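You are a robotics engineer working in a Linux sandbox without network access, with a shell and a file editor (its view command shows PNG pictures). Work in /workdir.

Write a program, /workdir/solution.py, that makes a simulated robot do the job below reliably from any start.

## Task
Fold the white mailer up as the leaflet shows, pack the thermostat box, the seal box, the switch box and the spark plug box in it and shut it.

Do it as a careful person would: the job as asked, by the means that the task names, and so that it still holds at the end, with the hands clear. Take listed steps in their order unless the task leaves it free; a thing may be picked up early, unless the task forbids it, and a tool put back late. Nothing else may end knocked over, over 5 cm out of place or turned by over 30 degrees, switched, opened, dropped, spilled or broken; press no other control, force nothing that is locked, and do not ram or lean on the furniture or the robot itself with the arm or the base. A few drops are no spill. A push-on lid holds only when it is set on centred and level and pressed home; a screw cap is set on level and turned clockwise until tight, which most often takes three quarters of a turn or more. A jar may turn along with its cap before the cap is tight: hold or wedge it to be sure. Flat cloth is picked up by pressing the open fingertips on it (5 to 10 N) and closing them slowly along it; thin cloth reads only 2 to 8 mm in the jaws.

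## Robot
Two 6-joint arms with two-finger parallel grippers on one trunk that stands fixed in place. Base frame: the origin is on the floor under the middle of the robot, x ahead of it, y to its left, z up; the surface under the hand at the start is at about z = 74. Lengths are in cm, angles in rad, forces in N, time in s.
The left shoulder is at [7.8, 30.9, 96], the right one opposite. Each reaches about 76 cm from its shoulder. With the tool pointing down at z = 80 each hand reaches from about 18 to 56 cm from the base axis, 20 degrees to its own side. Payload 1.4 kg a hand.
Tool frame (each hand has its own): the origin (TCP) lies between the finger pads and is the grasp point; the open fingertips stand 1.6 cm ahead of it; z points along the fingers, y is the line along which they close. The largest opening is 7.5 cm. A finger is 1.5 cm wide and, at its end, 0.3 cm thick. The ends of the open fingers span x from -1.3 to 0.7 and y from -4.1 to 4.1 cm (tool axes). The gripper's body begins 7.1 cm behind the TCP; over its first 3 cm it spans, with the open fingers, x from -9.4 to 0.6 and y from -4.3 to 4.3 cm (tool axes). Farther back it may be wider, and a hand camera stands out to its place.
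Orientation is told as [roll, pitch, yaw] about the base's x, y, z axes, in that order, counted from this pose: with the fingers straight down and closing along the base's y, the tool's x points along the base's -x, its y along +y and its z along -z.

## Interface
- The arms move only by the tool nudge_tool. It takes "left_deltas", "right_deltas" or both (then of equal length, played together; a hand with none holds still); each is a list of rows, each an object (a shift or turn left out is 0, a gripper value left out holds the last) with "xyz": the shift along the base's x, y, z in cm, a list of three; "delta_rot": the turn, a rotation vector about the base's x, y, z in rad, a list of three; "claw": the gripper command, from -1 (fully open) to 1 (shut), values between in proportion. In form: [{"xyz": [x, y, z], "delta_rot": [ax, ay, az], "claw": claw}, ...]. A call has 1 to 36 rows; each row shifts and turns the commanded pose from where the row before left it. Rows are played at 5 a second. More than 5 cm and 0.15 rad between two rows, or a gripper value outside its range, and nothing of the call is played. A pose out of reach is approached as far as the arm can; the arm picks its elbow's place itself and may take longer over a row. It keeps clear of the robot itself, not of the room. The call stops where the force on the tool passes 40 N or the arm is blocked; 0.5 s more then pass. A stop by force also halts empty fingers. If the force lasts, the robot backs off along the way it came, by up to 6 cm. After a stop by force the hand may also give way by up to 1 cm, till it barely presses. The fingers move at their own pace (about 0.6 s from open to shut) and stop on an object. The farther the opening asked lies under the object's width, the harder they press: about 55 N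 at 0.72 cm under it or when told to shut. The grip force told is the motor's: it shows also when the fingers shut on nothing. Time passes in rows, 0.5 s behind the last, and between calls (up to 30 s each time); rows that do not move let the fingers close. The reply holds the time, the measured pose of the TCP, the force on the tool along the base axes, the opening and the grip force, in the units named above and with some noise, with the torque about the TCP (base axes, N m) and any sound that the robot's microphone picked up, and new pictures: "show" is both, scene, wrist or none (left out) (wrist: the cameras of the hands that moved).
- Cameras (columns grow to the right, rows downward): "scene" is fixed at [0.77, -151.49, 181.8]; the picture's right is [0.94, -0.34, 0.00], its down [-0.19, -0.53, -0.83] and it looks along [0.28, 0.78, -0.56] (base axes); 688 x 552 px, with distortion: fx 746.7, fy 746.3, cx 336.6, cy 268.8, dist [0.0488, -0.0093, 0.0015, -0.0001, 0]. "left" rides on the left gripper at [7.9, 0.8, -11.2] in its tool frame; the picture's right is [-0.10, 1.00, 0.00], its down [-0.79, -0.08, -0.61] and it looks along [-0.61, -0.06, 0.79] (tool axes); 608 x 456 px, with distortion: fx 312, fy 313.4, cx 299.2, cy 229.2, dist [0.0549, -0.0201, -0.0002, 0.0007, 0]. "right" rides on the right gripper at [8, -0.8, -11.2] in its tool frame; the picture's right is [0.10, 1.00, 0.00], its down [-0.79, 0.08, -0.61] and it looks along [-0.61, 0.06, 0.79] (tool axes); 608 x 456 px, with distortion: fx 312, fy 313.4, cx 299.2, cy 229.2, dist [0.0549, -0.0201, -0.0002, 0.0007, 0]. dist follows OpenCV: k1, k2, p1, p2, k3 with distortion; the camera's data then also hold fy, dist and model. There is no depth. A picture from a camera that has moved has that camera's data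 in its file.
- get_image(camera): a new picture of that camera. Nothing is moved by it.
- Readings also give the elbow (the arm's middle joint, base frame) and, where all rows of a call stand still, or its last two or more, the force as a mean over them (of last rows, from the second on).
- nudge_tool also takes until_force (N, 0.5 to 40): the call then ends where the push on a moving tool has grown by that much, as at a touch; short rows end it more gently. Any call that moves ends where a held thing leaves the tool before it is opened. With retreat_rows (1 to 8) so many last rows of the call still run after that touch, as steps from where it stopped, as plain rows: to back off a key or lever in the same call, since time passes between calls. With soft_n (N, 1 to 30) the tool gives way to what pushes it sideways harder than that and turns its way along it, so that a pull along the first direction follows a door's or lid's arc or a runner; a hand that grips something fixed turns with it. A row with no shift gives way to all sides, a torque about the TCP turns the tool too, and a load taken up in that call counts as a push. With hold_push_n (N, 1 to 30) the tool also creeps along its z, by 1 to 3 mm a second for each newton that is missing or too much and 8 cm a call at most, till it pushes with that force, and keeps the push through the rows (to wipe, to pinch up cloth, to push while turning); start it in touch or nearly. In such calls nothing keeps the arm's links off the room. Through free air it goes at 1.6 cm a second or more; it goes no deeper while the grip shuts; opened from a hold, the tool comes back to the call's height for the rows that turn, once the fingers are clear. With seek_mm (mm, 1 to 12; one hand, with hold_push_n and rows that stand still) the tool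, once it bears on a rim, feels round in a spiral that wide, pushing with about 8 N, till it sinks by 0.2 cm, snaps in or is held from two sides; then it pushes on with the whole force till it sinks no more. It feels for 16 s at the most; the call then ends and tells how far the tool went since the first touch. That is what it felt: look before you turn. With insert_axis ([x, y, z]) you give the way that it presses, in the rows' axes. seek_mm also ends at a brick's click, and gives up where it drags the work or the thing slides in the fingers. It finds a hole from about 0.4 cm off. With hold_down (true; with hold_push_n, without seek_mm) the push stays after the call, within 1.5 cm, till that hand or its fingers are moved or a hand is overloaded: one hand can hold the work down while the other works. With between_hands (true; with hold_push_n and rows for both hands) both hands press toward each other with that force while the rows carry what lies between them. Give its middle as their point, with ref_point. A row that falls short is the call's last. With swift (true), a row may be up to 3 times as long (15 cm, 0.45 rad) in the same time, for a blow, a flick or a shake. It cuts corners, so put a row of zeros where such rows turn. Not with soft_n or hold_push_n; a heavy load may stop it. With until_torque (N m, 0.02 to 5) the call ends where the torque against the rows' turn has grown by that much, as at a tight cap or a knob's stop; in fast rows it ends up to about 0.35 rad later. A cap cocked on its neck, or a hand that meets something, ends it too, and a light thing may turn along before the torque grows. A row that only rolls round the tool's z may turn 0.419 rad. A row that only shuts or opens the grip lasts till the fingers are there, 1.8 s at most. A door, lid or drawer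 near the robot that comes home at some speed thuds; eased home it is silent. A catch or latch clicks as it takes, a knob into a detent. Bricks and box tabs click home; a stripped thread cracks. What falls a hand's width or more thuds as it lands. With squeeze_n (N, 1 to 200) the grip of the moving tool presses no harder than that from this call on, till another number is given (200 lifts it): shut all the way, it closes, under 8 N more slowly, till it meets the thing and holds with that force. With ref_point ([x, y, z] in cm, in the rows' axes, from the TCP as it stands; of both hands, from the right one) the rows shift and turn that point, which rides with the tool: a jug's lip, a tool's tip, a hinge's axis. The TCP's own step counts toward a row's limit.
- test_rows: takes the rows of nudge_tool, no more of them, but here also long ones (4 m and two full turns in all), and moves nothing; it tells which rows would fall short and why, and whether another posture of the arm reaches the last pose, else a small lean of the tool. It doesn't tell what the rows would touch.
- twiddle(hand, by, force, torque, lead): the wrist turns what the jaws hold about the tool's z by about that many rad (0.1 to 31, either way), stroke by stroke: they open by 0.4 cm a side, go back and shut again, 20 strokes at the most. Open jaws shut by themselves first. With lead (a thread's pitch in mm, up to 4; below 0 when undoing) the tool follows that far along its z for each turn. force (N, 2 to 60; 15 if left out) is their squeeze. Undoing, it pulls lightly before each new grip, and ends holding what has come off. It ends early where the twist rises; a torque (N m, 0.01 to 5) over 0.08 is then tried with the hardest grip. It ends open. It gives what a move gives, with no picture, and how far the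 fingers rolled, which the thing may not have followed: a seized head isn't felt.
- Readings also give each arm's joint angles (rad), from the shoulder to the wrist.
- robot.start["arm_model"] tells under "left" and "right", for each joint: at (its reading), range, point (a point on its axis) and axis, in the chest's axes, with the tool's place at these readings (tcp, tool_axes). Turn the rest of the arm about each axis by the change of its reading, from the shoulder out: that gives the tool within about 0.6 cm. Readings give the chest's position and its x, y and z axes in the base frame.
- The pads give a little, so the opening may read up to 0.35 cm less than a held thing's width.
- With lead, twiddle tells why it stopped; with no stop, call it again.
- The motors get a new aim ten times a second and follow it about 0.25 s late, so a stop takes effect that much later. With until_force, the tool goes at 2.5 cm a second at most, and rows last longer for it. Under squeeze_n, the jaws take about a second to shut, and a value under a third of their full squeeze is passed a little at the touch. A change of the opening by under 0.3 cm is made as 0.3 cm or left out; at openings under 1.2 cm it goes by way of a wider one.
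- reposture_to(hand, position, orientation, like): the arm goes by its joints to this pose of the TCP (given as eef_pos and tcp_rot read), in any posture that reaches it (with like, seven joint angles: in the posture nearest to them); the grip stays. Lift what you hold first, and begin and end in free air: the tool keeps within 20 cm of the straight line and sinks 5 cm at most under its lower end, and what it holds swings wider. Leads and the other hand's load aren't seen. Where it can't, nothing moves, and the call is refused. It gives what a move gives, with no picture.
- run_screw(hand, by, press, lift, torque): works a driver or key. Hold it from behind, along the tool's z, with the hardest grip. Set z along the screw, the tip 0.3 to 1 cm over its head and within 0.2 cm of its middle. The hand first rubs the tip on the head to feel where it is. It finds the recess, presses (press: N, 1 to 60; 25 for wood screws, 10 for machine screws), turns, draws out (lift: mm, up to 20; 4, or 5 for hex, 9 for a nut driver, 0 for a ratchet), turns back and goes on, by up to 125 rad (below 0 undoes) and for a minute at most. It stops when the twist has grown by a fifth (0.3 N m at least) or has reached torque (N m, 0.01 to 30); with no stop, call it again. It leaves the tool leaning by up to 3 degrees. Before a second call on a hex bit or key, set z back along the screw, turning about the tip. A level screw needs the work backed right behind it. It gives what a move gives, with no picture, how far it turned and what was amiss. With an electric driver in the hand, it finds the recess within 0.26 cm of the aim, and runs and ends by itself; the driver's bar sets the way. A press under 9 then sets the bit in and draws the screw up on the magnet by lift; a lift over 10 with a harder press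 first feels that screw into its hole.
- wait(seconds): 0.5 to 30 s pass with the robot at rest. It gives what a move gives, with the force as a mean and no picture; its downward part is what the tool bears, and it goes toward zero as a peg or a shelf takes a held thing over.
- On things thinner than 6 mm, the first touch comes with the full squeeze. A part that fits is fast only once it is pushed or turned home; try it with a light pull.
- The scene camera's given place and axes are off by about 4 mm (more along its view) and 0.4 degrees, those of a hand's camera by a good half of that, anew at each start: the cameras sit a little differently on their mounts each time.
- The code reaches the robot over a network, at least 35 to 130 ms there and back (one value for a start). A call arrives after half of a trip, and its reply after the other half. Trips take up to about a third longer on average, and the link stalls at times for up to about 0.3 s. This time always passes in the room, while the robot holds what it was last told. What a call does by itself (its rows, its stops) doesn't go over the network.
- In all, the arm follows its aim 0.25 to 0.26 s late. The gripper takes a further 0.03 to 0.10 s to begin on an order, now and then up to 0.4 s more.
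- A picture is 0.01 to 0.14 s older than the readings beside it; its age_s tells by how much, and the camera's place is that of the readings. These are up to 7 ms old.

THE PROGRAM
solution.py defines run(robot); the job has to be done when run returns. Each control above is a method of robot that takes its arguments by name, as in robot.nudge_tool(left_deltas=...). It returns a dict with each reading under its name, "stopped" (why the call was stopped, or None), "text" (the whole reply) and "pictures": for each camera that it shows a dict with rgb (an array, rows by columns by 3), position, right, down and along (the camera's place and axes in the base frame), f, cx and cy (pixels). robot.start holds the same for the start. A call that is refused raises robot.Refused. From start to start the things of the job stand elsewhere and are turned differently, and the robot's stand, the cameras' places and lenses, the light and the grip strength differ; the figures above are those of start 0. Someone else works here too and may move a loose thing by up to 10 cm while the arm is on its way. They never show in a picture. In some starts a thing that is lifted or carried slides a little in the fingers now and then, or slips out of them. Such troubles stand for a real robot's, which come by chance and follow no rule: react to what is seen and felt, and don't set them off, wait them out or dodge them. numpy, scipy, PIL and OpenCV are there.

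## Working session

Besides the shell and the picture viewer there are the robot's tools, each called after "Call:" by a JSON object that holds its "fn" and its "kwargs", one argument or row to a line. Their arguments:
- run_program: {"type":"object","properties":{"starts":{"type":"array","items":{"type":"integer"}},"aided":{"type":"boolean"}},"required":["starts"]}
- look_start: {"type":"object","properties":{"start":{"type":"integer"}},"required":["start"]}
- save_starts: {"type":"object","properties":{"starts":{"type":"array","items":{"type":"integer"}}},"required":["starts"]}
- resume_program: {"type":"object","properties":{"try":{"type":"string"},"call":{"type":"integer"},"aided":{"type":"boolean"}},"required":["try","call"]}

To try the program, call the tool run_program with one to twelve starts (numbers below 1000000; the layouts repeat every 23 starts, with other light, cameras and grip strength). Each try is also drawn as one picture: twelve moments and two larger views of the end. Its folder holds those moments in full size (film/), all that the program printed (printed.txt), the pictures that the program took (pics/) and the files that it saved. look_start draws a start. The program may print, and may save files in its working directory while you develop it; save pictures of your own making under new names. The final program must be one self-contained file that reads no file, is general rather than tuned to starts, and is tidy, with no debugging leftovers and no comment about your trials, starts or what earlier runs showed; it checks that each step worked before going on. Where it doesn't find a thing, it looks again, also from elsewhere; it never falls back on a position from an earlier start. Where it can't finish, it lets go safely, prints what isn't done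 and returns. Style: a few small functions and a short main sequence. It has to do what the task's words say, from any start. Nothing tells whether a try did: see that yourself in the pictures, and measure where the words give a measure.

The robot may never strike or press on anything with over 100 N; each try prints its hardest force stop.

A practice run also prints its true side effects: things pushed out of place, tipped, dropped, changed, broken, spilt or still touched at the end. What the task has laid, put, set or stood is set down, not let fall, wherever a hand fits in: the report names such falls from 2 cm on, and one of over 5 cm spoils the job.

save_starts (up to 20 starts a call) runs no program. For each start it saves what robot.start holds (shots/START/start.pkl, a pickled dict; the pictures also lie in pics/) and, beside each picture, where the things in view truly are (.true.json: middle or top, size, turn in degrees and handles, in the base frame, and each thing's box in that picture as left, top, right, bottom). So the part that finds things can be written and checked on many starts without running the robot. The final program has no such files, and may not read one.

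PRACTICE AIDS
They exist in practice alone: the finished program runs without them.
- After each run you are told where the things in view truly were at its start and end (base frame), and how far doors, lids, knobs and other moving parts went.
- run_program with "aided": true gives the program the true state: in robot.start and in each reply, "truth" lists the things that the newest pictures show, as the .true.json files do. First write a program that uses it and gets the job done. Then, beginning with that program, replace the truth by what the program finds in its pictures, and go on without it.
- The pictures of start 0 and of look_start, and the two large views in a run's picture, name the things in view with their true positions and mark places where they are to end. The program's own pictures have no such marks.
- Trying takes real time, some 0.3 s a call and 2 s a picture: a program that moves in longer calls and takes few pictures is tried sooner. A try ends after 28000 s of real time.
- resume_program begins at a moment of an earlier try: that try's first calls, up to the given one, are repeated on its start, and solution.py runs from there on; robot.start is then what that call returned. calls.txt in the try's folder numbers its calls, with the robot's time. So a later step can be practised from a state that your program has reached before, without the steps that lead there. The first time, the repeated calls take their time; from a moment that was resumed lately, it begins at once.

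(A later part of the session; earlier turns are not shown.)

```bash
cd /workdir; cat src/1_base.py; cat src/2_arms.py
```

```text
"""Fold the white mailer, pack the four boxes in it and shut it.

The hand cameras follow the mailer's outline, which also tells the errors of both arms.
Each wall is folded well past upright, since the card springs back, while the other hand
holds the work. Lengths are in cm, forces in N, and angles in degrees except at the joints.
"""
import re

import cv2
import numpy as np
from scipy.linalg import block_diag
from scipy.spatial.transform import Rotation

D = np.pi / 180
TABLE = 74.0


class Stuck(Exception):
    """A step could not be carried through."""


# ---------------------------------------------------------------- geometry

def V(*values):
    return np.array(values, float)


def rotation(vector):
    return cv2.Rodrigues(np.asarray(vector, float))[0]


def rotvec(R):
    return Rotation.from_matrix(R).as_rotvec()


def Rx(angle):
    return rotation([angle * D, 0, 0])


def Ry(angle):
    return rotation([0, angle * D, 0])


def Rz(angle):
    return rotation([0, 0, angle * D])


def frame(p=(0, 0, 0), R=np.eye(3)):
    T = np.eye(4)
    T[:3, :3], T[:3, 3] = R, p
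    return T


def inv(T):
    return frame(-T[:3, :3].T @ T[:3, 3], T[:3, :3].T)


def tf(T, points):
    return np.asarray(points, float) @ T[:3, :3].T + T[:3, 3]


def planar(x, y, yaw):
    return frame([x, y, TABLE], Rz(yaw))


def about(p, R):
    """The turn R about the point p."""
    return frame(p, R) @ frame(-V(*p))


def between(A, B, share):
    turn = rotation(share * rotvec(B[:3, :3] @ A[:3, :3].T))
    return frame(A[:3, 3] * (1 - share) + B[:3, 3] * share, turn @ A[:3, :3])


def gap(A, B):
    """Distance and angle (rad) between two poses."""
    return np.linalg.norm(A[:3, 3] - B[:3, 3]), np.linalg.norm(rotvec(B[:3, :3] @ A[:3, :3].T))


def polar(angle, radius):
    return V(radius * np.cos(angle * D), 0, radius * np.sin(angle * D))


def wrap(angle):
    return (angle + 180) % 360 - 180


def handedness(T):
    return np.sign(np.linalg.det(T))


WORLD = np.eye(4)
FLOOR = planar(0, 0, 0)
MIRROR = np.diag([-1., 1, 1, 1])
DOWN = np.diag([-1., 1, -1])


def aim(heading, lean, spin=0):
    """Tool axes for fingers that lean from straight down towards a heading."""
    return Rz(heading) @ Ry(-lean) @ Rz(spin) @ DOWN


# ---------------------------------------------------------------- the mailer's shape

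def symmetric(half):
    return half + [(-x, y) for x, y in half[::-1]]


def blank():
    """Panels of the flat blank: parent, a point of the crease, heading from it, outline.

    The origin is the middle of the bottom and y points to the lid. Of the paired panels,
    those on the +x side begin with '+'.
    """
    panels = {
        'bottom': (None, (0, 0), 0, symmetric([(8.83, -5.15), (8.83, 5.15)])),
        'front': ('bottom', (0, -5.15), -90, symmetric([(8.49, -10.85), (8.49, -5.15)])),
        'back': ('bottom', (0, 5.15), 90, symmetric([(8.49, 5.15), (8.49, 10.95)])),
        'lid': ('back', (0, 10.95), 90, symmetric([(7.72, 10.95), (7.72, 20.91)])),
        'tuck': ('lid', (0, 20.91), 90, symmetric(
            [(7.35, 20.91), (7.35, 23.8), (7.04, 24.95), (6.2, 25.8), (5.03, 26.1)]))}
    ear = [(8.49, 5.4), (12.9, 5.4), (13.3, 5.85), (13.3, 9.13), (10.85, 10.55), (8.49, 10.72)]
    wing = [(7.72, 11.2), (8.9, 11.42), (10, 12.03), (11.1, 13.1), (12.7, 15.42), (12.7, 18.5),
            (7.72, 20.15)]
    for side, sign in (('+', 1), ('-', -1)):
        for name, parent, outline in (
                ('front ear', 'front', [(x, -y) for x, y in ear]),
                ('back ear', 'back', ear),
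                ('outer', 'bottom', [(8.83, -5.24), (14.64, -5.24), (14.64, 5.24), (8.83, 5.24)]),
                ('top', side + 'outer', [(14.64, -4.8), (15.32, -4.8), (15.32, 4.8), (14.64, 4.8)]),
                ('inner', side + 'top', [(15.32, -4.8), (20.95, -4.55), (20.95, 4.55), (15.32, 4.8)]),
                ('wing', 'lid', wing)):
            outline = [(sign * x, y) for x, y in outline]
            panels[side + name] = (parent, (outline[0][0], 0), 90 - 90 * sign, outline)
    return panels


PANELS = blank()
FLAPS = list(PANELS)[1:]
THICK = 0.3
HINGES = {name: frame([*p, THICK / 2], Rz(heading)) for name, (_, p, heading, _) in PANELS.items()}


def folded(angles):
    """For each panel, where its points in the flat blank go at these crease angles."""
    places = {'bottom': WORLD}
    for name in FLAPS:
        fold = HINGES[name] @ frame(R=Ry(-angles.get(name, 0))) @ inv(HINGES[name])
        places[name] = places[PANELS[name][0]] @ fold
    return places


def crease(name, places):
    """Frame on a crease: x runs out along the unfolded flap, z the way it folds."""
    return places[PANELS[name][0]] @ HINGES[name]


def carried_by(name):
    """A flap and all panels that turn with it."""
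    return [name] + [n for child in FLAPS if PANELS[child][0] == name for n in carried_by(child)]


# ---------------------------------------------------------------- the arms

JOINTS = [0, 1, 3, 4, 5, 6]
STIFFNESS = 100 * V(80, 80, 80, 10, 10, 10)  # N cm / rad
TIP = V(0.15, 0, 1.6)
OPEN = 7.5


def camera_frame(picture):
    axes = np.array([picture['right'], picture['down'], picture['along']]).T
    return frame(picture['position'], Rotation.from_matrix(axes).as_matrix())


class Arm:
    """Kinematics of one arm, with its errors, its softness and its friction."""

    def __init__(self, start, name):
        model = start['arm_model'][name]
        chest = frame(start['chest position'], np.array(start['chest axes']).T)
        self.name = name
        self.own = FLOOR @ np.diag([1, 1 if name == 'right' else -1, 1, 1])  # the arm is at -y
        self.at = np.array(model['at'])[JOINTS]
        self.low, self.high = np.array(model['range'])[JOINTS].T
        self.points = tf(chest, np.array(model['point'])[JOINTS])
        self.axes = np.array(model['axis'])[JOINTS] @ chest[:3, :3].T
        self.axes /= np.linalg.norm(self.axes, axis=1)[:, None]
        tool = Rotation.from_matrix(chest[:3, :3] @ np.array(model['tool_axes']).T).as_matrix()
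        self.tool = frame(tf(chest, model['tcp']), tool)
        self.mount = inv(self.tool) @ camera_frame(start['pictures'][name])
        self.errors = np.zeros((4, 6))  # joint offsets, sag, backlash, camera mount
        self.friction = np.array([[-7, -26, -15, -18, -13, -13], [5, 19, 16, 10, 12, 11]]) / 1000
        self.q = self.goal = self.ordered = self.at  # joints as read, as wanted and as commanded
        self.backlash = self.running = self.travelled = self.bias = self.wrench = np.zeros(6)
        self.command, self.claw, self.load = self.tool, -1.0, 0.0
        self.opening, self.in_step = OPEN, True

    def chain(self, q):
        """Tool pose, and a point and the axis of each joint."""
        R, t, points, axes = np.eye(3), np.zeros(3), [], []
        for point, axis, angle in zip(self.points, self.axes, q - self.at):
            points.append(R @ point + t)
            axes.append(R @ axis)
            turn = rotation(axis * angle)
            t, R = t + R @ (point - turn @ point), R @ turn
        return frame(t, R) @ self.tool, np.array(points), np.array(axes)

    def error_terms(self, q):
        """What a unit of offset, of sag and of backlash adds to each joint angle."""
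        T, P, A = self.chain(q)
        centres = np.array([(P[1] + P[2]) / 2, (P[2] + P[3]) / 2, *P[3:], tf(T, [-4, 0, -9])])
        masses = V(1.2, 0.9, 0.35, 0.4, 0.4, 0.6) * (V(2, 3, 3, 4, 5, 6) > np.arange(6)[:, None])
        levers = (masses @ centres - masses.sum(1)[:, None] * P) / 100
        torques = 9.81 * (A[:, 1] * levers[:, 0] - A[:, 0] * levers[:, 1])
        return np.array([np.ones(6), torques, self.backlash]) / 1000

    def tip(self, q):
        """True pose of the point between the fingertips."""
        return self.chain(q + (self.errors[:3] * self.error_terms(q)).sum(0))[0] @ frame(TIP)

    def jacobian(self, q):
        T, points, axes = self.chain(q)
        return np.vstack([np.cross(axes, tf(T, TIP) - points).T, axes.T])

    def compliance(self):
        J = self.jacobian(self.q)[:3]
        return (J / STIFFNESS) @ J.T

    def ik(self, T, q, rounds=60):
        """Joint angles near q that bring the fingertips to T, or None."""
        weights = V(0.05, 0.05, 0.05, 1, 1, 1)
        for _ in range(rounds):
            now = self.tip(q)
            error = np.r_[T[:3, 3] - now[:3, 3], rotvec(T[:3, :3] @ now[:3, :3].T)] * weights
            if np.abs(error).max() < 2e-4:
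                break
            J = self.jacobian(q) * weights[:, None]
            step = J.T @ np.linalg.solve(J @ J.T + 2e-4 * np.eye(6), error)
            q = np.clip(q + step * min(1, 0.4 / np.abs(step).max()), self.low + 0.04, self.high - 0.04)
        return q if np.abs(error).max() < 3e-3 else None

    def solve(self, T):
        bearing = -self.bearing(T[:3, 3]) * D
        for seed in [self.goal] + [V(bearing, 0.5, 1.4, 1, 1.57, roll) for roll in (0, -1.6, 1.6)]:
            q = self.ik(T, seed, 30)
            if q is not None:
                return q
        return None

    def bearing(self, p):
        return np.arctan2(p[1] - self.points[0, 1], p[0] - self.points[0, 0]) / D

    def read(self, reply):
        q = np.array(reply[self.name + '_joint angles'])[JOINTS]
        self.backlash = np.clip(self.backlash + (q - self.q) / 0.004, -1, 1)
        self.q, self.opening = q, reply[self.name + '_opening']

    def order(self, q, wrench):
        """The command that holds the soft joints at q against their friction and a load."""
        back, forth = self.friction
        lag = (forth + back + self.running * (forth - back)) / 2
        spring = self.jacobian(q).T @ wrench / STIFFNESS
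        return np.clip(q + lag + spring + self.bias, self.low + 0.005, self.high - 0.005)

    def learn_friction(self):
        for j in np.flatnonzero((np.abs(self.travelled) > 0.004) & (np.abs(self.running) == 1)):
            way = int(self.running[j] > 0), j
            self.friction[way] += 0.6 * np.clip(self.ordered[j] - self.q[j] - self.friction[way], -0.01, 0.01)


def claw(width):
    return float(np.clip(1 - 2 * width / OPEN, -1, 1))


class Step:
    """A pose of the fingertips and what they press with, in a frame that may be mirrored.

    finger (1 or -1) puts that one pad at p; ask is an opening to order in place of w;
    along is the direction in which the arm's own, adapted load acts.
    """

    def __init__(self, base, p, R, push=(0, 0, 0), w=None, finger=0, ask=None, rows=1,
                 twist=(0, 0, 0), along=(0, 0, 0)):
        hand, axes = handedness(base), base[:3, :3]
        pad = R @ V(0, finger * (w or 0) / 2, 0)
        self.T = base @ frame(p - pad, R) @ np.diag([1, hand, 1, 1])
        self.wrench = np.r_[axes @ push, hand * axes @ (np.cross(pad, push) + twist)]
        self.w, self.rows, self.along = w if ask is None else ask, rows, axes @ along


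def lifted(step, dz):
    return Step(WORLD, step.T[:3, 3] + V(0, 0, dz), step.T[:3, :3], w=step.w)


def here(arm, **options):
    T = arm.tip(arm.goal)
    return Step(WORLD, T[:3, 3], T[:3, :3], **options)


class Bot:
    """Plays fingertip paths on the two arms."""

    def __init__(self, robot):
        self.robot = robot
        self.left, self.right = self.arms = [Arm(robot.start, name) for name in ('left', 'right')]
        self.heard = ''
        self.carrying = False
        self.take(robot.start)

    def other(self, arm):
        return self.left if arm is self.right else self.right

    def take(self, reply):
        self.reply = reply
        self.heard += ' '.join(re.findall(r'heard:.*', reply['text']))
        for arm in self.arms:
            arm.read(reply)

    def travel(self, goals, speed=18):
        """Go through free air by the joints."""
        plans = {}
        for arm, step in goals.items():
            q = arm.solve(step.T)
            if q is None:
                raise Stuck('a pose is out of reach')
            self.regain(arm)
            rows = max(gap(arm.tip(arm.goal), step.T)[0] / speed / 0.2, np.abs(q - arm.goal).max() / 0.12)
            end = np.r_[q, step.wrench, arm.claw if step.w is None else claw(step.w)]
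            plans[arm] = np.linspace(np.r_[arm.goal, arm.wrench, arm.claw], end, int(rows) + 3)
        self.play(plans)

    def regain(self, arm):
        """A stop leaves the commanded pose only roughly known: set it anew."""
        if not arm.in_step:
            self.take(self.robot.reposture_to(
                hand=arm.name, position=list(arm.command[:3, 3]), like=self.reply[arm.name + '_joint angles'],
                orientation=list(Rotation.from_matrix(arm.command[:3, :3] @ DOWN).as_euler('xyz'))))
            arm.in_step = True

    def plan(self, arm, steps, speed):
        """Rows of joint angles, wrench and claw along straight lines."""
        T, q = arm.tip(arm.goal), arm.goal
        rows = [np.r_[q, arm.wrench, arm.claw]]
        for step in steps:
            distance, angle = gap(T, step.T)
            count = max(step.rows, int(np.ceil(max(distance, angle * 22) / (speed * 0.2))))
            first = rows[-1][6:]
            last = np.r_[step.wrench + np.r_[arm.load * step.along, 0, 0, 0],
                         first[-1] if step.w is None else claw(step.w)]
            for share in np.arange(1, count + 1) / count:
                q = arm.ik(between(T, step.T, share), q)
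                if q is None:
                    raise Stuck('a pose is out of reach')
                rows.append(np.r_[q, first + (last - first) * share])
            T = step.T
        return np.array(rows)

    def both(self, moves, speed=3, **options):
        self.play({arm: self.plan(arm, steps, speed) for arm, steps in moves.items()}, **options)

    def move(self, arm, *steps, free=False, **options):
        """free tells that nothing is touched, so what the arm lags is friction."""
        self.both({arm: steps}, **options)
        if free:
            arm.learn_friction()

    def firmly(self, moves, most=10, **options):
        """Move, and make up for what the arms gave way with up to so many newtons."""
        self.both(moves, **options)
        for arm in moves:
            bias = arm.bias + 0.8 * (arm.goal - arm.q)
            force = np.linalg.solve(arm.compliance(), arm.jacobian(arm.q)[:3] @ bias)
            arm.bias = bias * most / max(most, np.linalg.norm(force))

    def play(self, plans, rest=1, **options):
        count = max(len(plan) for plan in plans.values())
        orders = {}
        for arm, plan in plans.items():
            times = np.linspace(0, len(plan) - 1, count)
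            plan = np.stack([np.interp(times, np.arange(len(plan)), column) for column in plan.T], 1)
            Q, rows = plan[:, :6], []
            for k in range(1, count):
                change = np.clip((Q[min(k + 1, count - 1)] - Q[k - 1]) / 0.0015, -1, 1)
                arm.running = np.clip(arm.running + change, -1, 1)
                rows.append((arm.order(Q[k], plan[k, 6:12]), plan[k, 12]))
            orders[arm] = rows + rows[-1:] * rest
            arm.goal, arm.travelled, arm.wrench = Q[-1], Q[-1] - Q[max(0, count - 5)], plan[-1, 6:12]
            arm.ordered, arm.claw = rows[-1]
        self.send(orders, **options)

    def send(self, orders, **options):
        """Turn joint commands into calls of at most 36 rows."""
        done, count = 0, len(next(iter(orders.values())))
        while done < count:
            rows, sources = {arm: [] for arm in orders}, []
            while done < count:
                poses = {arm: arm.chain(order[done][0])[0] for arm, order in orders.items()}
                parts = 1 + int(max(np.max(V(*gap(arm.command, T)) / V(4.8, 0.145)) for arm, T in poses.items()))
                if len(sources) + parts > 36:
                    break
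                for arm, T in poses.items():
                    rows[arm] += parts * [{
                        'xyz': list((T - arm.command)[:3, 3] / parts), 'claw': float(orders[arm][done][1]),
                        'delta_rot': list(rotvec(T[:3, :3] @ arm.command[:3, :3].T) / parts)}]
                    arm.command = T
                sources += parts * [done]
                done += 1
            self.take(self.robot.nudge_tool(**{arm.name + '_deltas': rows[arm] for arm in rows}, **options))
            if self.reply['stopped'] or 'out of reach' in self.reply['text']:
                done = sources[self.stopped_row() - 1]
                for arm in self.arms:
                    orders.setdefault(arm, count * [(arm.ordered, arm.claw)])

    def stopped_row(self):
        """Take over the poses after a stop; only card slipping off the fingers is harmless."""
        why = self.reply['stopped'] or 'the arm fell short'
        for arm in self.arms:
            turn = Rotation.from_euler('xyz', self.reply[arm.name + '_tcp_rot']).as_matrix()
            arm.command, arm.in_step = frame(self.reply[arm.name + '_eef_pos'], turn @ DOWN), False
        if 'left the tool' in why and not self.carrying:
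            return int(re.search(r'row (\d+)', why).group(1))
        for arm in self.arms:
            arm.goal = arm.ordered = arm.q
            arm.wrench = arm.bias = np.zeros(6)
        raise Stuck(why)

    def settle(self, arm):
        """Nudge the joints that friction has left short of their goal."""
        for _ in range(4):
            error = arm.goal - arm.q
            short = np.abs(error) > V(1.5, 1.5, 2.5, 5, 5, 10) / 1000
            if not short.any():
                return
            arm.running = np.where(short, np.sign(error), 0)
            arm.ordered = arm.order(np.where(short, arm.goal, arm.q), arm.wrench)
            self.send({arm: 3 * [(arm.ordered, arm.claw)]})
            for j in np.flatnonzero(short):
                arm.friction[int(error[j] > 0), j] += 0.7 * np.clip(arm.goal[j] - arm.q[j], -0.01, 0.01)

    def grip(self, arm, width, squeeze=200):
        arm.claw = claw(width)
        self.send({arm: 2 * [(arm.ordered, arm.claw)]}, squeeze_n=squeeze)

    def wait(self, seconds):
        self.take(self.robot.wait(seconds=seconds))

    def view(self, arm):
        return View(arm, self.robot.get_image(camera=arm.name)['pictures'][arm.name])
```

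```bash
cd /workdir; cat src/3_see.py
```

```text
# ---------------------------------------------------------------- seeing

def turning(axis, point):
    """How a unit turn moves [x, y, z, 1]."""
    K = np.cross(np.eye(3), axis)
    return np.c_[K, -K @ point]


def sliding(axis):
    return np.c_[np.zeros((3, 3)), axis]


def rim(faces, eye, spacing):
    """Points on the silhouette of convex faces, the outward normals there and each one's face."""
    points, normals, owners, cones = [], [], [], []
    for k, face in enumerate(faces):
        ends = np.roll(face, -1, 0)
        inward = np.cross(face - eye, ends - eye)
        inward *= np.sign(inward[0] @ (face.mean(0) - eye)) / np.linalg.norm(inward, axis=1)[:, None]
        counts = np.rint(np.linalg.norm(ends - face, axis=1) / spacing).astype(int)
        shares = np.concatenate([(np.arange(n) + 0.5) / max(n, 1) for n in counts])[:, None]
        points.append(np.repeat(face, counts, 0) + shares * np.repeat(ends - face, counts, 0))
        normals.append(-np.repeat(inward, counts, 0))
        owners.append(np.full(len(shares), k))
        cones.append(inward)
    points, normals, owners = map(np.concatenate, (points, normals, owners))

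    def covered(P):
        return np.any([((P - eye) @ cone.T > 0).all(1) for cone in cones], 0)

    keep = covered(points - 0.25 * normals) & ~covered(points + 0.25 * normals)
    return points[keep], normals[keep], owners[keep]


class View:
    """A hand camera's picture as two tints, counted from the table's, with the hands blanked out."""

    def __init__(self, arm, picture):
        self.arm, self.q, self.terms = arm, arm.q, arm.error_terms(arm.q)
        self.f = picture['f']
        self.lens = V(picture['f'], picture['fy']), V(picture['cx'], picture['cy']), picture['dist']
        rgb = cv2.GaussianBlur(np.asarray(picture['rgb'], np.float32), (0, 0), 0.8)
        r, g, b = rgb.transpose(2, 0, 1)
        blue, green, light = (b - r) / (b + r + 10), (2 * g - r - b) / (2 * g + r + b + 20), rgb.max(2)
        height, width = light.shape
        gripper = np.percentile(light[-height // 15:, width // 3:-width // 3], 95)
        dark = (light < min(1.3 * gripper, 0.6 * np.median(light[:height // 2]))) & (np.hypot(blue, green) < 0.15)
        dark = cv2.morphologyEx(dark.astype(np.uint8), cv2.MORPH_OPEN, np.ones((5, 5)))
        hidden = cv2.dilate(dark, np.ones((7, 7))) > 0
        self.blue = np.where(hidden, np.nan, blue - np.percentile(blue[~hidden], 20)).astype(np.float32)
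        self.green = green - np.median(green[~hidden])
        self.card = np.clip((self.blue - 0.02) / 0.13, -0.1, 1.3)
        self.stuff = np.clip((np.hypot(self.blue - 0.015, 1.3 * self.green) - 0.03) / 0.09, 0, 1)
        self.locate(arm.errors)

    def locate(self, errors, wobble=np.zeros(6)):
        """Place the camera; returns how each error would move what it sees."""
        T, points, axes = self.arm.chain(self.q + (errors[:3] * self.terms).sum(0))
        shift = (errors[3] + wobble) * V(0.1, 0.1, 0.1, 0.001, 0.001, 0.001)
        self.pose = T @ self.arm.mount @ frame(shift[:3], rotation(shift[3:]))
        self.eye = self.pose[:3, 3]
        joints = np.array([turning(axis, point) for axis, point in zip(axes, points)])
        mount = [0.1 * sliding(axis) for axis in self.pose[:3, :3].T]
        mount += [0.001 * turning(axis, self.eye) for axis in self.pose[:3, :3].T]
        return -np.concatenate([*(self.terms[:, :, None, None] * joints), mount])

    def sample(self, image, points):
        """The image's values at an array of rows of points; nan where they are not seen."""
        focal, centre, (k1, k2, p1, p2, _) = self.lens
        P = tf(inv(self.pose), points)
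        x, y = np.moveaxis(np.clip(P[..., :2] / np.maximum(P[..., 2:], 1e-3), -1.5, 1.5), -1, 0)
        rr = x * x + y * y
        gain = 1 + k1 * rr + k2 * rr * rr
        u = centre[0] + focal[0] * (x * gain + 2 * p1 * x * y + p2 * (rr + 2 * x * x))
        v = centre[1] + focal[1] * (y * gain + 2 * p2 * x * y + p1 * (rr + 2 * y * y))
        return cv2.remap(image, u.astype(np.float32), v.astype(np.float32), cv2.INTER_LINEAR,
                         borderMode=cv2.BORDER_CONSTANT, borderValue=np.nan)

    def ground(self, pixel, height):
        """The point at a height over the table that a pixel shows."""
        focal, centre, distortion = self.lens
        x, y = cv2.undistortPoints(((pixel - centre) / focal)[None], np.eye(3), V(*distortion)).ravel()
        ray = self.pose[:3, :3] @ V(x, y, 1)
        return self.eye + ray * (TABLE + height - self.eye[2]) / min(ray[2], -1e-3)

    def outline(self, faces, spacing):
        """The part of a silhouette that stands against the table or the floor."""
        points, normals, owners = rim(faces, self.eye, spacing)
        rays = points - self.eye
        behind = self.eye + rays * (TABLE - self.eye[2]) / np.minimum(rays[:, 2:], -1e-3)
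        keep = (behind[:, 0] < 80) & (np.abs(behind[:, 1]) < 70)
        return points[keep], normals[keep], owners[keep]

    def search(self, image, shape, place, reach, step, turns, spacing):
        """The score and the place (x, y, yaw) at which a shape's outline best parts the image."""
        line = np.arange(-round(reach / step), round(reach / step) + 1) * step
        shifts = np.array([(x, y, 0) for x in line for y in line])
        best = 0.0, place
        for turn in turns:
            points, normals, _ = self.outline(shape(place + V(0, 0, turn), self.eye), spacing)
            if len(points):
                points, across = points + shifts[:, None], max(0.8 * step, 0.2) * normals
                contrast = self.sample(image, points - across) - self.sample(image, points + across)
                scores = np.nansum(contrast, 1) / (0.5 * np.isfinite(contrast).sum(1) + 0.5 * len(normals))
                scores *= 1 - 0.05 * np.linalg.norm(shifts, axis=1) / reach - 0.02 * abs(turn) / max(turns)
                k = scores.argmax()
                if scores[k] > best[0]:
                    best = scores[k], place + shifts[k] + V(0, 0, turn)
        return best

    def edges(self, points, across, reach):
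        """How many steps along across the card ends, whether it does, and whether that is in view."""
        steps = np.arange(-int(reach.max()) - 3, int(reach.max()) + 4)
        card = self.sample(self.card, points[:, None] + steps[:, None] * across[:, None])
        drop, steps = card[:, :-4] - card[:, 4:], steps[2:-2]
        seen = np.isfinite(drop[:, len(steps) // 2])
        drop, far = np.nan_to_num(drop), np.abs(steps) / reach[:, None]
        k = np.clip((drop * (1 - 0.4 * far ** 2) * (far <= 1)).argmax(1), 1, len(steps) - 2)
        before, peak, after = (drop[np.arange(len(k)), k + i] for i in (-1, 0, 1))
        fine = np.clip(0.5 * (after - before) / np.maximum(2 * peak - before - after, 1e-3), -1, 1)
        return steps[k] + fine, seen & (peak > 0.3) & (np.minimum(before, after) > 0), seen


class Mailer:
    """The mailer's place and crease angles, estimated together with the errors of both arms.

    The frame is mirrored as needed, so that the side being worked on is the +x side.
    """

    ERRORS = np.r_[np.zeros(6), 0, 0.7, 0.9, 4, 1.5, 0, np.full(6, -1.3), np.zeros(6)]
    SPREAD = np.r_[15, 15, 15, 20, 20, 40, 0.01, 0.6, 0.7, 3, 2, 2, np.full(6, 1.2), 2, 2, 2, 4, 4, 4]
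    WOBBLE = V(0.5, 0.5, 0.5, 1.5, 1.5, 1.5)
    PLACE, ANGLES = slice(48, 51), slice(51, -6)

    def __init__(self, arms):
        self.arms, self.mirror = arms, WORLD
        self.angle, self.doubt = dict.fromkeys(FLAPS, 0.0), dict.fromkeys(FLAPS, 0.2)
        self.cov = np.diag(np.r_[self.SPREAD, self.SPREAD, 100, 100, 100] ** 2)
        self.adopt(np.r_[self.ERRORS, self.ERRORS, 45, 0, 0])

    def adopt(self, state):
        self.state = state[:51]
        for arm, errors in zip(self.arms, state[:48].reshape(2, 4, 6)):
            arm.errors = errors

    @property
    def place(self):
        return self.state[self.PLACE]

    @property
    def pose(self):
        return planar(*self.place) @ self.mirror

    def crease(self, name):
        return self.pose @ crease(name, folded(self.angle))

    def face(self, direction):
        """Let the frame's +x point this way."""
        if self.pose[:3, 0] @ direction < 0:
            self.mirror, swap = self.mirror @ MIRROR, str.maketrans('+-', '-+')
            self.angle, self.doubt = ({name: table[name.translate(swap)] for name in FLAPS}
                                      for table in (self.angle, self.doubt))

    def expect(self, angles, doubt=5):
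        self.angle.update(angles)
        self.doubt.update(dict.fromkeys(angles, doubt))

    def touched(self, shift=0.5, place=None):
        """Allow for a push by so many cm, or towards a new place."""
        self.cov[self.PLACE, self.PLACE] += np.diag(V(shift, shift, 5 * shift) ** 2)
        if place is not None:
            self.state[self.PLACE] = place

    def faces(self, place, eye, angles=None):
        """Of each panel, the side that is turned to the eye."""
        pose, faces = planar(*place) @ self.mirror, []
        for name, T in folded(angles or self.angle).items():
            z = THICK * (tf(inv(pose @ T), eye)[2] > THICK / 2)
            faces.append(tf(pose @ T, [(x, y, z) for x, y in PANELS[name][3]]))
        return faces

    def motions(self, view, state):
        """Place the camera; returns how each unknown would move the panels in its view."""
        index = self.arms.index(view.arm)
        camera = view.locate(state[:48].reshape(2, 4, 6)[index], state[-6:])
        pose = planar(*state[self.PLACE]) @ self.mirror
        places = folded(dict(zip(FLAPS, state[self.ANGLES])))
        creases = [pose @ crease(name, places) for name in FLAPS]
        return np.concatenate([
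            camera * (index == 0), camera * (index == 1),
            [sliding(V(1, 0, 0)), sliding(V(0, 1, 0)), turning(V(0, 0, D), pose[:3, 3])],
            [turning(np.cross(C[:3, 0], C[:3, 2]) * D, C[:3, 3]) for C in creases], camera[-6:]])

    def fit(self, view, place, cov):
        """Fit the outline, from this place on: the share of it that is found, the state and its covariance."""
        doubts = V(*(self.doubt[name] for name in FLAPS))
        prior = np.r_[self.state, [self.angle[name] for name in FLAPS], np.zeros(6)]
        known = np.linalg.inv(block_diag(cov, np.diag(np.r_[doubts, self.WOBBLE] ** 2)))
        moves = np.array([[panel in carried_by(name) for name in FLAPS] for panel in PANELS])
        state = prior.copy()
        state[self.PLACE] = place
        for radius in (14, 12, 10, 8, 6, 5, 4, 3, 3, 3):
            motions = self.motions(view, state)
            faces = self.faces(state[self.PLACE], view.eye, dict(zip(FLAPS, state[self.ANGLES])))
            points, normals, owners = view.outline(faces, 0.4)
            if len(points) < 40:
                return 0, None, None
            unit = np.maximum(np.linalg.norm(points - view.eye, axis=1) / view.f, 0.07)[:, None]
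            J = np.einsum('ni,kij,nj->nk', normals / unit, motions, np.c_[points, np.ones(len(points))])
            J[:, self.ANGLES] *= moves[owners]
            loose = np.linalg.norm(J[:, self.ANGLES] * doubts, axis=1)
            reach = np.minimum(radius + loose * (radius - 3) / 6, 40)
            offsets, found, seen = view.edges(points, normals * unit, reach)
            weighted = J.T * (found / (1 + (3 * offsets / reach) ** 2) / 2 ** 2)
            information = known + weighted @ J
            state = state + np.linalg.solve(information, weighted @ offsets - known @ (state - prior))
        share = (found & (np.abs(offsets) < 2)).sum() / (seen.sum() + 20)
        return share, state, np.linalg.inv(information)

    def update(self, view, anywhere=False):
        """Correct the estimate by a view; looks farther round if the mailer is not where it was."""
        share, state, cov = self.fit(view, self.place, self.cov)
        if share < 0.6:
            view.locate(view.arm.errors)
            reach, turns = (26, range(-180, 181, 10)) if anywhere else (12, range(-30, 31, 6))
            place = view.search(view.card, self.faces, self.place, reach, 2, turns, 1.2)[1]
            place = view.search(view.card, self.faces, place, 2, 0.7, range(-8, 9, 2), 1.0)[1]
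            far = self.fit(view, place, self.cov + np.diag(np.r_[np.zeros(48), 1e3, 1e3, 1e5]))
            if far[0] > max(share + 0.12, 0.5):
                share, state, cov = far
        if share < 0.4:
            return False
        self.adopt(state)
        self.cov = cov[:51, :51]
        self.angle = dict(zip(FLAPS, state[self.ANGLES]))
        return True


class Box:
    """One of the things to pack: length, width and height, its tint, and its place (x, y, yaw)."""

    def __init__(self, name, size, tinted):
        self.name, self.size, self.tinted, self.place = name, V(*size), tinted, None

    def faces(self, place, eye=None):
        corners = [(x, y, z) for x in (-0.5, 0.5) for y in (-0.5, 0.5) for z in (0, 1)]
        corners = tf(planar(*place), corners * self.size)
        sides = (0, 1, 3, 2), (4, 5, 7, 6), (0, 1, 5, 4), (2, 3, 7, 6), (1, 3, 7, 5)
        return [corners[list(side)] for side in sides]

    def patches(self, view, height):
        """Middles of the patches of this box's tint, at a height over the table."""
        mask = cv2.morphologyEx(self.tinted(view.blue, view.green).astype(np.uint8), cv2.MORPH_CLOSE, np.ones((9, 9)))
        _, _, stats, middles = cv2.connectedComponentsWithStats(mask)
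        return [view.ground(middle, height) for middle, area in zip(middles[1:], stats[1:, 4]) if area > 60]

    def find(self, views):
        """Take the place on the table where the box's outline fits best, if it fits anywhere."""
        best = 0.62, None
        for view in views:
            view.locate(view.arm.errors)
            for x, y, _ in self.patches(view, 0.7 * self.size[2]):
                if 15 < x < 78 and abs(y) < 70:
                    _, place = view.search(view.stuff, self.faces, V(x, y, 0), 2.5, 0.5, range(-90, 91, 10), 0.6)
                    found = view.search(view.stuff, self.faces, place, 0.6, 0.12, range(-8, 9, 2), 0.3)
                    best = max(best, found, key=lambda pair: pair[0])
        self.place = best[1]
        return self.place is not None
```

```bash
cd /workdir; cat moves.py; cat old/e14.py; cat old/e15.py; cat old/e17.py
```

```text
FLOOR=planar(0,0,0)
HIGH=15.
def V(*a): return np.array(a,float)
def lifted(st,dz,w=None):
    T=st.T.copy();T[2,3]+=dz;return bare(T,st.w if w is None else w)
def bare(T,w=None): return Step(WORLD,T[:3,3],T[:3,:3],ask=w)
def radial(a,p): d=p-a.pt[0];return np.arctan2(d[1],d[0])/D
def rest_step(a):
    sg=1 if a.name=='left' else -1
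    return Step(FLOOR,V(36,sg*34,20),aim(0,0))
def rise(bot,arms,z,**kw):
    moves={}
    for a in arms:
        T=a.tip(a.qd);T[2,3]=max(T[2,3],TABLE+z);moves[a]=[bare(T)]
    bot.both(moves,speed=12,rest=0,**kw)
def unload(bot,a):
    """take the force off"""
    bot.move(a,bare(a.tip(a.qd)),rest=0)
def grasp_pose(a,p,yaw,z):
    """tool pose for a box whose long side points along yaw"""
    for lean in (0,15,25,35,45):
        best=None
        for h in (yaw,yaw+180):
            for spin in (0,180):
                st=Step(FLOOR,V(p[0],p[1],z),aim(h,lean,spin));q=a.solve(st.T)
                if q is not None and a.solve(lifted(st,9).T) is not None and (best is None or abs(q[5])<best[0]): best=(abs(q[5]),h,lean,spin)
        if best: return best[1:]
    raise Fail('box out of reach')
def move_box(bot,a,p,yaw,size,to,N=10):
    h,lean,spin=grasp_pose(a,p,yaw,.6)
    st=Step(FLOOR,V(p[0],p[1],.6),aim(h,lean,spin),w=7.5)
    bot.travel({a:lifted(st,8)})
    bot.move(a,st,speed=7,free=True)
    bot.grip(a,0,squeeze_n=N);log('box grip',a.opening,size,bot.last[a.name+'_grip_force'])
    rise(bot,[a],4.5)
    d=Step(FLOOR,V(to[0],to[1],.55),aim(h,lean,spin))
    bot.move(a,lifted(d,4),speed=15,rest=0)
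    bot.move(a,d,speed=6)
    bot.grip(a,7.5,squeeze_n=200)
    rise(bot,[a],10)
def drag(bot,B0,B1,P=14,mu=.42):
    """slide the blank from pose B0 to B1 under the shut fingertips of both hands"""
    side=between(B0,B1,.5)[:3,:3].T@V(0,1,0)
    def spot(d): return d*min(13.5,11.5/max(abs(d[0]),.01) if abs(d[1])>.25 else 99,9.3/max(-d[1],.01))+V(0,0,.3)
    spots={bot.L:spot(side),bot.R:spot(-side)}
    def at(a,u,z=0,press=0,go=0):
        p=tf(between(B0,B1,u),spots[a]);d=np.linalg.norm((p-a.pt[0])[:2])
        v=tf(between(B0,B1,u+.01),spots[a])-p;v/=np.linalg.norm(v)+1e-9
        h=radial(a,p);lean=np.clip((d-36)*1.3,5,40)
        return Step(WORLD,p+V(0,0,z),aim(h,lean,-h),V(0,0,-press),w=0,along=go*v)
    bot.travel({a:at(a,0,7) for a in spots})
    for a in spots: a.load=P*mu
    bot.both({a:[at(a,0,1),at(a,0),at(a,0,0,P),at(a,0,0,P,1)] for a in spots},speed=6,rest=0)
    bot.follow({a:[at(a,u,0,P,1) for u in np.linspace(0,1,10)[1:]] for a in spots},P*mu,P*.7,speed=7)
    bot.both({a:[at(a,1),at(a,1,8)] for a in spots},speed=10,rest=0)
def peel(bot,a,B,hinge,heading,length,spin,N=12,P=21,top=45,tilt=0,dwell=2):
    """hinge: local xy on crease; heading: local direction from edge to crease"""
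    C=B@frame([*hinge,0],Rz(heading));sg=np.sign(spin)
    inside=7.5-(.75 if length>5.5 else 1.)-length
    def S(rho,w,z=0,press=0,**k):
        return Step(C,V(inside,0,.3+z),Ry(rho-2.3)@Rx(tilt)@aim(0,0,spin),V(0,0,-press),w,-sg,**k)
    def tell(t):
        T=inv(C)@a.tip();m=np.sign(np.linalg.det(C));state(bot,'%s A %s B %s op %.2f g %.0f'%(t,tf(T,[0,-m*sg*a.opening/2,0]),tf(T,[0,m*sg*a.opening/2,0]),a.opening,bot.last[a.name+'_grip_force']))
    bot.travel({a:S(0,7.5,7)})
    for attempt in range(4):
        C=now(bot,B)@frame([*hinge,0],Rz(heading))
        bot.move(a,S(0,7.5,2.5),S(0,7.5,1.5),speed=6,free=True);bot.settle(a)
        bot.move(a,S(0,7.5),S(0,7.5,0,P,rows=3,M=V(0,-20,0)),speed=2)
        bot.move(a,S(0,inside+length,0,P,M=V(0,-20,0),ask=0),rest=4,squeeze_n=N);tell('shut')
        steps=[]
        for t in np.linspace(0,top,10)[1:]*D:
            v=V(inside+length*np.cos(t),length*np.sin(t));w=np.linalg.norm(v);rho=np.arctan2(v[1],v[0])/D
            steps.append(S(rho,w,0,P,M=V(0,30,0),ask=length-1.2))
        bot.move(a,*steps,speed=8,rest=0);tell(top)
        held=a.opening>length-.8
        if held: bot.wait(dwell)
        bot.move(a,S(rho,7.5,0,P),S(rho,7.5),S(rho,7.5,3),squeeze_n=200,rest=0,speed=8)
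        if held or MOCK: return
    raise Fail('peel')
def hold(bot,a,B,p,R,F,w=0,via=8):
    st=Step(B,p,R,w=w)
    bot.travel({a:lifted(st,via)})
    bot.move(a,lifted(st,1),speed=8,rest=0)
    bot.move(a,st,Step(B,p,R,F,w,rows=3),speed=3)
def let_go(bot,a,z=10):
    T=a.tip(a.qd);U=T.copy();U[2,3]=TABLE+z
    bot.move(a,bare(T),bare(U),speed=12,rest=0)
def arc(C,path):
    """C: origin on the crease, x out along the flat flap, z the way it folds; path rows: angle, radius, tool axes"""
    steps=[]
    for th,r,R in path:
        out=V(np.cos(th*D),0,np.sin(th*D));n=V(-out[2],0,out[0])
        steps.append(Step(C,r*out-.45*n,R,along=n/r))
    return steps
def polar(t,r): return V(r*np.cos(t*D),0,r*np.sin(t*D))
def sweep(bot,a,C,r,start,end,tool,load,most,dwell=3):
    """Push a flap round its crease; the push grows while the fingertip lags."""
    goal=start;a.load=load
    for _ in range(16):
        p=tf(inv(C),a.tip()[:3,3]);at=start if goal==start else (np.arctan2(p[2],p[0])/D+90)%360-90+np.arctan2(.45,r)/D
        if goal>start:
            n=C[:3,:3]@polar(at+90,1);a.load=float(np.clip(a.load+.7*(goal-at)*D*r*r/a.give(n),0,most))
            state(bot,'  %s goal %.0f at %.0f r %.1f y %.1f load %.0f'%(a.name[0],goal,at,np.hypot(p[0],p[2]),p[1],a.load))
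        if at>end-2.5: break
        last,goal=goal,min(end,max(goal,at+28))
        bot.move(a,*[Step(C,polar(t,r)-polar(t+90,.45),tool(t),along=polar(t+90-.5*(last-at),1/r)) for t in np.linspace(last,goal,4)[1:]],speed=8,rest=0)
    else: log('short sweep')
    bot.wait(dwell);state(bot,'held')
def place(bot,L,R,S):
    B=planar(39.4,-4.5,-91)
    bot.look('scene')
    move_box(bot,L,(35.1,28.5),165,5.2,(33,45))
    move_box(bot,R,(40.7,-30.8),60,3.2,(33,-44))
    for i in range(3):
        y=np.arctan2(B[1,0],B[0,0])/D
        if abs(y)<8: break
        M=planar(38,0,min(10,y+55))
        drag(bot,B,M);B=now(bot,planar(38,0,min(0,y+45)))
    bot.travel({a:rest_step(a) for a in (L,R)})
    S['B']=now(bot,B);S['A']={}
def peels(bot,L,R,S):
    B=S['B']
    peel(bot,L,B,(-2.5,-5.15),90,5.7,-90)
    peel(bot,L,B,(-2.5,20.91),-90,5.19,90)
    S['A']['F']=20;S['B']=now(bot,B)
def back(bot,L,R,S):
    B=S['B'];expect(bot,B,S['A'],('T','Lid','B','Lw','Rw','Lbe','Rbe'))
    hold(bot,R,B,V(0,-1.5,.3),aim(80,40,-90),V(0,4,-21),via=7)
    B=pose(bot) if 'truth' in bot.last else B
    C=B@frame([0,5.15,.15],Rz(90))
    tool=lambda t:aim(193,np.interp(t,(90,150),(58,42)),90)
    bot.travel({L:Step(C,V(24,0,7),tool(0),w=0)})
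    bot.move(L,Step(C,V(22.5,0,1),tool(0)),Step(C,V(22,0,.35),tool(0)),speed=8,free=True)
    bot.move(L,Step(C,V(19.8,0,.35),tool(0)));state(bot,'under '+err(bot,L,C))
    bot.move(L,*[Step(C,polar(t,r),tool(0)) for t,r in zip(np.linspace(5,92,12),np.linspace(19.8,18.4,12))],speed=12);state(bot,'raised')
    bot.move(L,*[Step(C,polar(t,r),tool(0)) for t,r in ((75,19),(55,19.5),(35,18),(12,12))],Step(C,V(4.7,0,.8),tool(0)),speed=12);state(bot,'under '+err(bot,L,C))
    sweep(bot,L,C,4.6,30,150,tool,14,80)
    bot.move(L,*[Step(C,polar(t,5),tool(t)) for t in (130,110,90,65)],Step(C,V(14,0,3),tool(0)),Step(C,V(24,0,8),tool(0)),speed=8,rest=0);state(bot,'back')
    let_go(bot,R,10);let_go(bot,L,14);S['A']['B']=88;expect(bot,B,S['A'],('F',))
    bot.travel({a:rest_step(a) for a in (L,R)})
    S['B']=now(bot,B);angles_true(bot,S['A'])
def front(bot,L,R,S):
    B=S['B'];expect(bot,B,S['A'],('F',))
    p=V(-1,1.3,.3);bot.travel({L:Step(B,V(-4,-2,26),aim(-5,25,5),w=0)})
    bot.move(L,Step(B,V(-2.5,0,7),aim(-5,25,5)),Step(B,p+V(0,0,1),aim(-5,25,5)),speed=12,free=True)
    bot.move(L,Step(B,p,aim(-5,25,5)),Step(B,p,aim(-5,25,5),V(0,-3,-16),rows=3))
    B=pose(bot) if 'truth' in bot.last else B
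    C=B@frame([1.5,-5.15,.15],Rz(-90));expect(bot,B,S['A'],('F','Lfe','Rfe'))
    tool=lambda t:aim(168,np.interp(t,(60,150),(60,55)),-90)
    bot.travel({R:Step(C,V(9,0,7),tool(0),w=0)})
    bot.move(R,Step(C,V(7.5,0,1),tool(0)),Step(C,V(7,0,.35),tool(0)),speed=8,free=True)
    bot.move(R,Step(C,V(4.6,0,.35),tool(0)));state(bot,'under '+err(bot,R,C))
    sweep(bot,R,C,4.6,15,148,tool,12,80)
    bot.move(R,*[Step(C,polar(t,5),tool(t)) for t in (130,110,90,65)],Step(C,V(9,0,9),tool(0)),speed=8,rest=0);state(bot,'back')
    S['A']['F']=88;expect(bot,B,S['A'])
    bot.move(L,Step(B,p,aim(-5,25,5)),Step(B,V(-2.5,0,7),aim(-5,25,5)),Step(B,V(-4,-2,26),aim(-5,25,5)),speed=12,rest=0)
    bot.travel({a:rest_step(a) for a in (L,R)})
    S['B']=now(bot,B);angles_true(bot,S['A'])
LEAN=[28]
def front_grip(B,z=0,**k): return Step(B,V(-4,-5.15,3.1+z),aim(0,LEAN[0]),**k)
def take_front(bot,a,B,A):
    shift=B@frame([0,-4.5*np.cos(A['F']*D),0])
    bot.travel({a:front_grip(shift,20,w=4)})
    bot.move(a,front_grip(shift,5),speed=12,free=True)
    bot.move(a,front_grip(shift,0),speed=6)
    bot.grip(a,0,squeeze_n=40);log('grip',a.opening)
def drop_front(bot,a,B):
    bot.move(a,front_grip(B),rest=0);bot.grip(a,3,squeeze_n=200)
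    bot.move(a,front_grip(B,6),front_grip(B@frame([-10,-2,0]),12),speed=12,rest=0)
def press_front(bot,a,B,P=16): bot.move(a,front_grip(B),front_grip(B,F=V(0,0,-P),rows=3),speed=5)
def turn(bot,L,R,S):
    B=S['B'];A=S['A'];expect(bot,B,A,('F',))
    LEAN[0]=28;take_front(bot,L,B,A);expect(bot,None,A)
    N=planar(40,0,-90)
    bot.move(L,*[front_grip(between(B,N,u),.3) for u in np.linspace(0,1,7)],speed=12,free=True)
    press_front(bot,L,N);A['F']=90
    S['B']=now(bot,N);angles_true(bot,A)
def ear(bot,a,B,A,name):
    """fold an ear of the +x side"""
    sg=1 if name=='Rbe' else -1
    C=B@crease(name,A)@frame([0,sg*8.2,0])
    def tool(t): return inv(C)[:3,:3]@B[:3,:3]@(aim(np.interp(t,(0,90),(168,138)),55,np.interp(t,(0,90),(14,4))) if sg>0 else aim(180,55))
    t0=min(A.get(name,0),-5)-22
    start=polar(t0,4.1)
    bot.travel({a:Step(C,start+V(7,0,0),tool(0),w=0)})
    bot.move(a,Step(C,start,tool(0)),speed=8,free=True)
    sweep(bot,a,C,3.7,t0,152,tool,3,25)
    bot.move(a,*[Step(C,V(3.8*np.cos(t*D),0,3.8*np.sin(t*D)),tool(t)) for t in (125,100,70)],Step(C,V(9,0,4.5),tool(70)),speed=9,rest=0);state(bot,'back')
def ears(bot,a,B,A):
    expect(bot,B,A,('F','Rfe'));ear(bot,a,B,A,'Rfe');A['Rfe']=90
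    expect(bot,B,A,('F','Rbe'));ear(bot,a,B,A,'Rbe');A['Rbe']=90
def flip(A): return {({'L':'R','R':'L'}[k[0]]+k[1:] if k[0] in 'LR' and k!='Lid' else k):v for k,v in A.items()}
def ears_right(bot,L,R,S):
    ears(bot,R,S['B'],S['A']);S['B']=now(bot,S['B']);angles_true(bot,S['A'])
def ears_left(bot,L,R,S):
    B=S['B'];A=S['A'];expect(bot,B,A,('F',))
    LEAN[0]=28;drop_front(bot,L,B);LEAN[0]=42
    take_front(bot,R,B@MIRROR,A);press_front(bot,R,B@MIRROR)
    B=now(bot,B);A=flip(angles_true(bot,A));ears(bot,L,B@MIRROR,A)
    S['B']=now(bot,B);S['A']=angles_true(bot,flip(A))
def sweep(bot,a,C,r,start,end,tool,load,most,dwell=3,bias=0):
    """Push a flap round its crease; the push grows while the fingertip lags."""
    goal=start;a.load=load
    for _ in range(16):
        p=tf(inv(C),a.tip()[:3,3]);at=start if goal==start else (np.arctan2(p[2],p[0])/D+90)%360-90+np.arctan2(.45,r)/D
        if goal>start:
            n=C[:3,:3]@polar(at+90,1);a.load=float(np.clip(a.load+.7*(goal-at)*D*r*r/a.give(n),0,most))
            state(bot,'  %s goal %.0f at %.0f r %.1f y %.1f load %.0f'%(a.name[0],goal,at,np.hypot(p[0],p[2]),p[1],a.load))
        if at>end-2.5: break
        last,goal=goal,min(end,max(goal,at+28))
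        bot.move(a,*[Step(C,polar(t,r)-polar(t+90,.45),tool(t),along=polar(t+90+bias-.5*(last-at),1/r)) for t in np.linspace(last,goal,4)[1:]],speed=8,rest=0)
    else: log('short sweep')
    if dwell: bot.wait(dwell);state(bot,'held')
def back(bot,L,R,S):
    B=S['B'];expect(bot,B,S['A'],('T','Lid','B','Lw','Rw','Lbe','Rbe'))
    hold(bot,R,B,V(0,-2.8,.3),aim(80,54,-90),V(0,4,-21),via=7)
    B=pose(bot) if 'truth' in bot.last else B
    C=B@frame([0,5.15,.15],Rz(90))
    tool=lambda t:aim(193,np.interp(t,(90,150),(58,42)),90)
    bot.travel({L:Step(C,V(24,0,7),tool(0),w=0)})
    bot.move(L,Step(C,V(22.5,0,1),tool(0)),Step(C,V(22,0,.35),tool(0)),speed=8,free=True)
    bot.move(L,Step(C,V(19.8,0,.35),tool(0)));state(bot,'under '+err(bot,L,C))
    bot.move(L,*[Step(C,polar(t,r),tool(0)) for t,r in zip(np.linspace(5,92,12),np.linspace(19.8,18.4,12))],speed=12);state(bot,'raised')
    bot.move(L,*[Step(C,polar(t,r),tool(0)) for t,r in ((75,19),(55,19.5),(35,18),(12,12))],Step(C,V(4.7,0,.8),tool(0)),speed=12);state(bot,'under '+err(bot,L,C))
    sweep(bot,L,C,4.6,30,163,tool,14,80)
    bot.move(L,*[Step(C,polar(t,5),tool(t)) for t in (150,130,110,90,65)],Step(C,V(14,0,3),tool(0)),Step(C,V(24,0,8),tool(0)),speed=8,rest=0);state(bot,'back')
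    let_go(bot,R,10);let_go(bot,L,14);S['A']['B']=88;expect(bot,B,S['A'],('F',))
    bot.travel({a:rest_step(a) for a in (L,R)})
    S['B']=now(bot,B);angles_true(bot,S['A'])
def upright(bot,a,B):
    R_=aim(168,55);expect(bot,None,{})
    bot.travel({a:Step(B,V(18,8,10),R_)})
    bot.move(a,*[Step(B,V(x,y,11),R_) for x,y in ((17,14),(11.3,14),(11.3,4))],speed=10);state(bot,'pushed')
    bot.move(a,*[Step(B,V(x,y,11),R_) for x,y in ((11.3,8),(18,8))],speed=10);state(bot,'left')
def upright_right(bot,L,R,S):
    upright(bot,R,S['B']);S['B']=now(bot,S['B']);angles_true(bot,S['A'])
def side(bot,a,h,B,A):
    """roll the +x side wall; h holds the front wall"""
    C=B@crease('Ro',A)@frame([0,-1,0]);expect(bot,B,A,('F','Ro','Rt','Ri'))
    def tool(lean,tilt): return Rx(tilt)@aim(180,lean,-90)
    bot.travel({a:Step(C,V(17,0,7),tool(58,12),w=0)})
    bot.move(h,front_grip(B),front_grip(B@about((-8.8,5.15,0),Rx(-5)@Ry(-5))),speed=6);state(bot,'lifted')
    bot.move(a,Step(C,V(15,0,1.2),tool(58,12)),Step(C,V(10.6,0,.8),tool(58,12)),speed=7,free=True);state(bot,'under')
    bot.both({h:[front_grip(B,0),front_grip(B,F=V(0,0,-18),rows=3)],a:[Step(C,V(10.6,0,2.5),tool(58,12))]},speed=5);state(bot,'down')
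    if 'truth' in bot.last: B=pose(bot)@np.diag([np.sign(np.linalg.det(B)),1,1,1]);C=B@crease('Ro',A)@frame([0,-1,0])
    def at(p,lean,w,F=(0,0,0),tilt=30): return Step(C,p,tool(lean,tilt),F,w=w,finger=1)
    def go(tag,*steps,**kw): bot.move(a,*steps,rest=0,**kw);state(bot,'%s %.2f %s'%(tag,a.opening,err(bot,a,C)))
    go('up',*[at(polar(t,10.4-u*2.5)-polar(t+90,.4),58-28*u,3.4*u*u,polar(t+90,1),12+18*u) for u,t in zip(np.linspace(0,1,6),np.linspace(25,92,6))],speed=10)
    top=V(0,0,5.81)
    for ts in ((110,130,150),(170,185,195)):
        go('top',*[at(top+polar(t,2.1)-polar(t+90,np.interp(t,(90,180),(.4,.3))),np.interp(t,(90,195),(30,15)),3.3,polar(t+90,3.5)) for t in ts],speed=4)
    go('down',at(V(-2.6,0,4),10,3.3,V(1,0,-3)),speed=4)
    go('down',at(V(-2.8,0,2.4),3,3.3,V(1,0,-1)),speed=4)
    go('down',at(V(-3,0,1.1),0,3.3,V(0,0,0)),speed=4)
    go('close',at(V(-2.3,0,1.1),0,2.5),speed=2,squeeze_n=35)
    go('close',at(V(-1.6,0,1.1),0,1.7),speed=2)
    go('close',at(V(-.8,0,1.1),0,.8),speed=2)
    bot.grip(a,0,squeeze_n=35);state(bot,'pinch %.2f %s'%(a.opening,err(bot,a,C)))
    return C
def side_right(bot,L,R,S):
    side(bot,R,L,S['B'],S['A']);S['B']=now(bot,S['B']);angles_true(bot,S['A'])
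def tuck_ears(bot,a,B):
    R_=aim(180,55)
    bot.move(a,Step(B,V(14,0,5),R_,w=4),Step(B,V(11.5,0,2.8),R_),speed=12,rest=0)
    bot.move(a,Step(B,V(7.6,0,2.8),R_),speed=8);state(bot,'ears pushed')
    bot.move(a,Step(B,V(12,0,3.5),R_),speed=10,rest=0);state(bot,'left')
def side_right(bot,L,R,S):
    tuck_ears(bot,R,S['B'])
    side(bot,R,L,S['B'],S['A']);S['B']=now(bot,S['B']);angles_true(bot,S['A'])

def side_right(bot,L,R,S):
    tuck_ears(bot,R,S['B'])
    S['C']=side(bot,R,L,S['B'],S['A'])
def seat(bot,L,R,S):
    a=R;C=S['C'];T=Rx(30)@aim(180,0,-90)
    def tell(t): state(bot,'%s g %.0f %s'%(t,bot.last[a.name+'_grip_force'],err(bot,a,C)))
    tell('start')
    for N in (8,4):
        bot.grip(a,1.5);tell('loose')
        bot.move(a,Step(C,V(-.34,0,2.2),T),rest=0);tell('up')
        bot.grip(a,0,squeeze_n=N);bot.wait(1);tell('light')
        for P in (10,18,24,0):
            bot.move(a,Step(C,V(-.34,0,2),T,V(0,0,-P),rows=3));tell('press')
    bot.grip(a,3,squeeze_n=200);tell('open')
```

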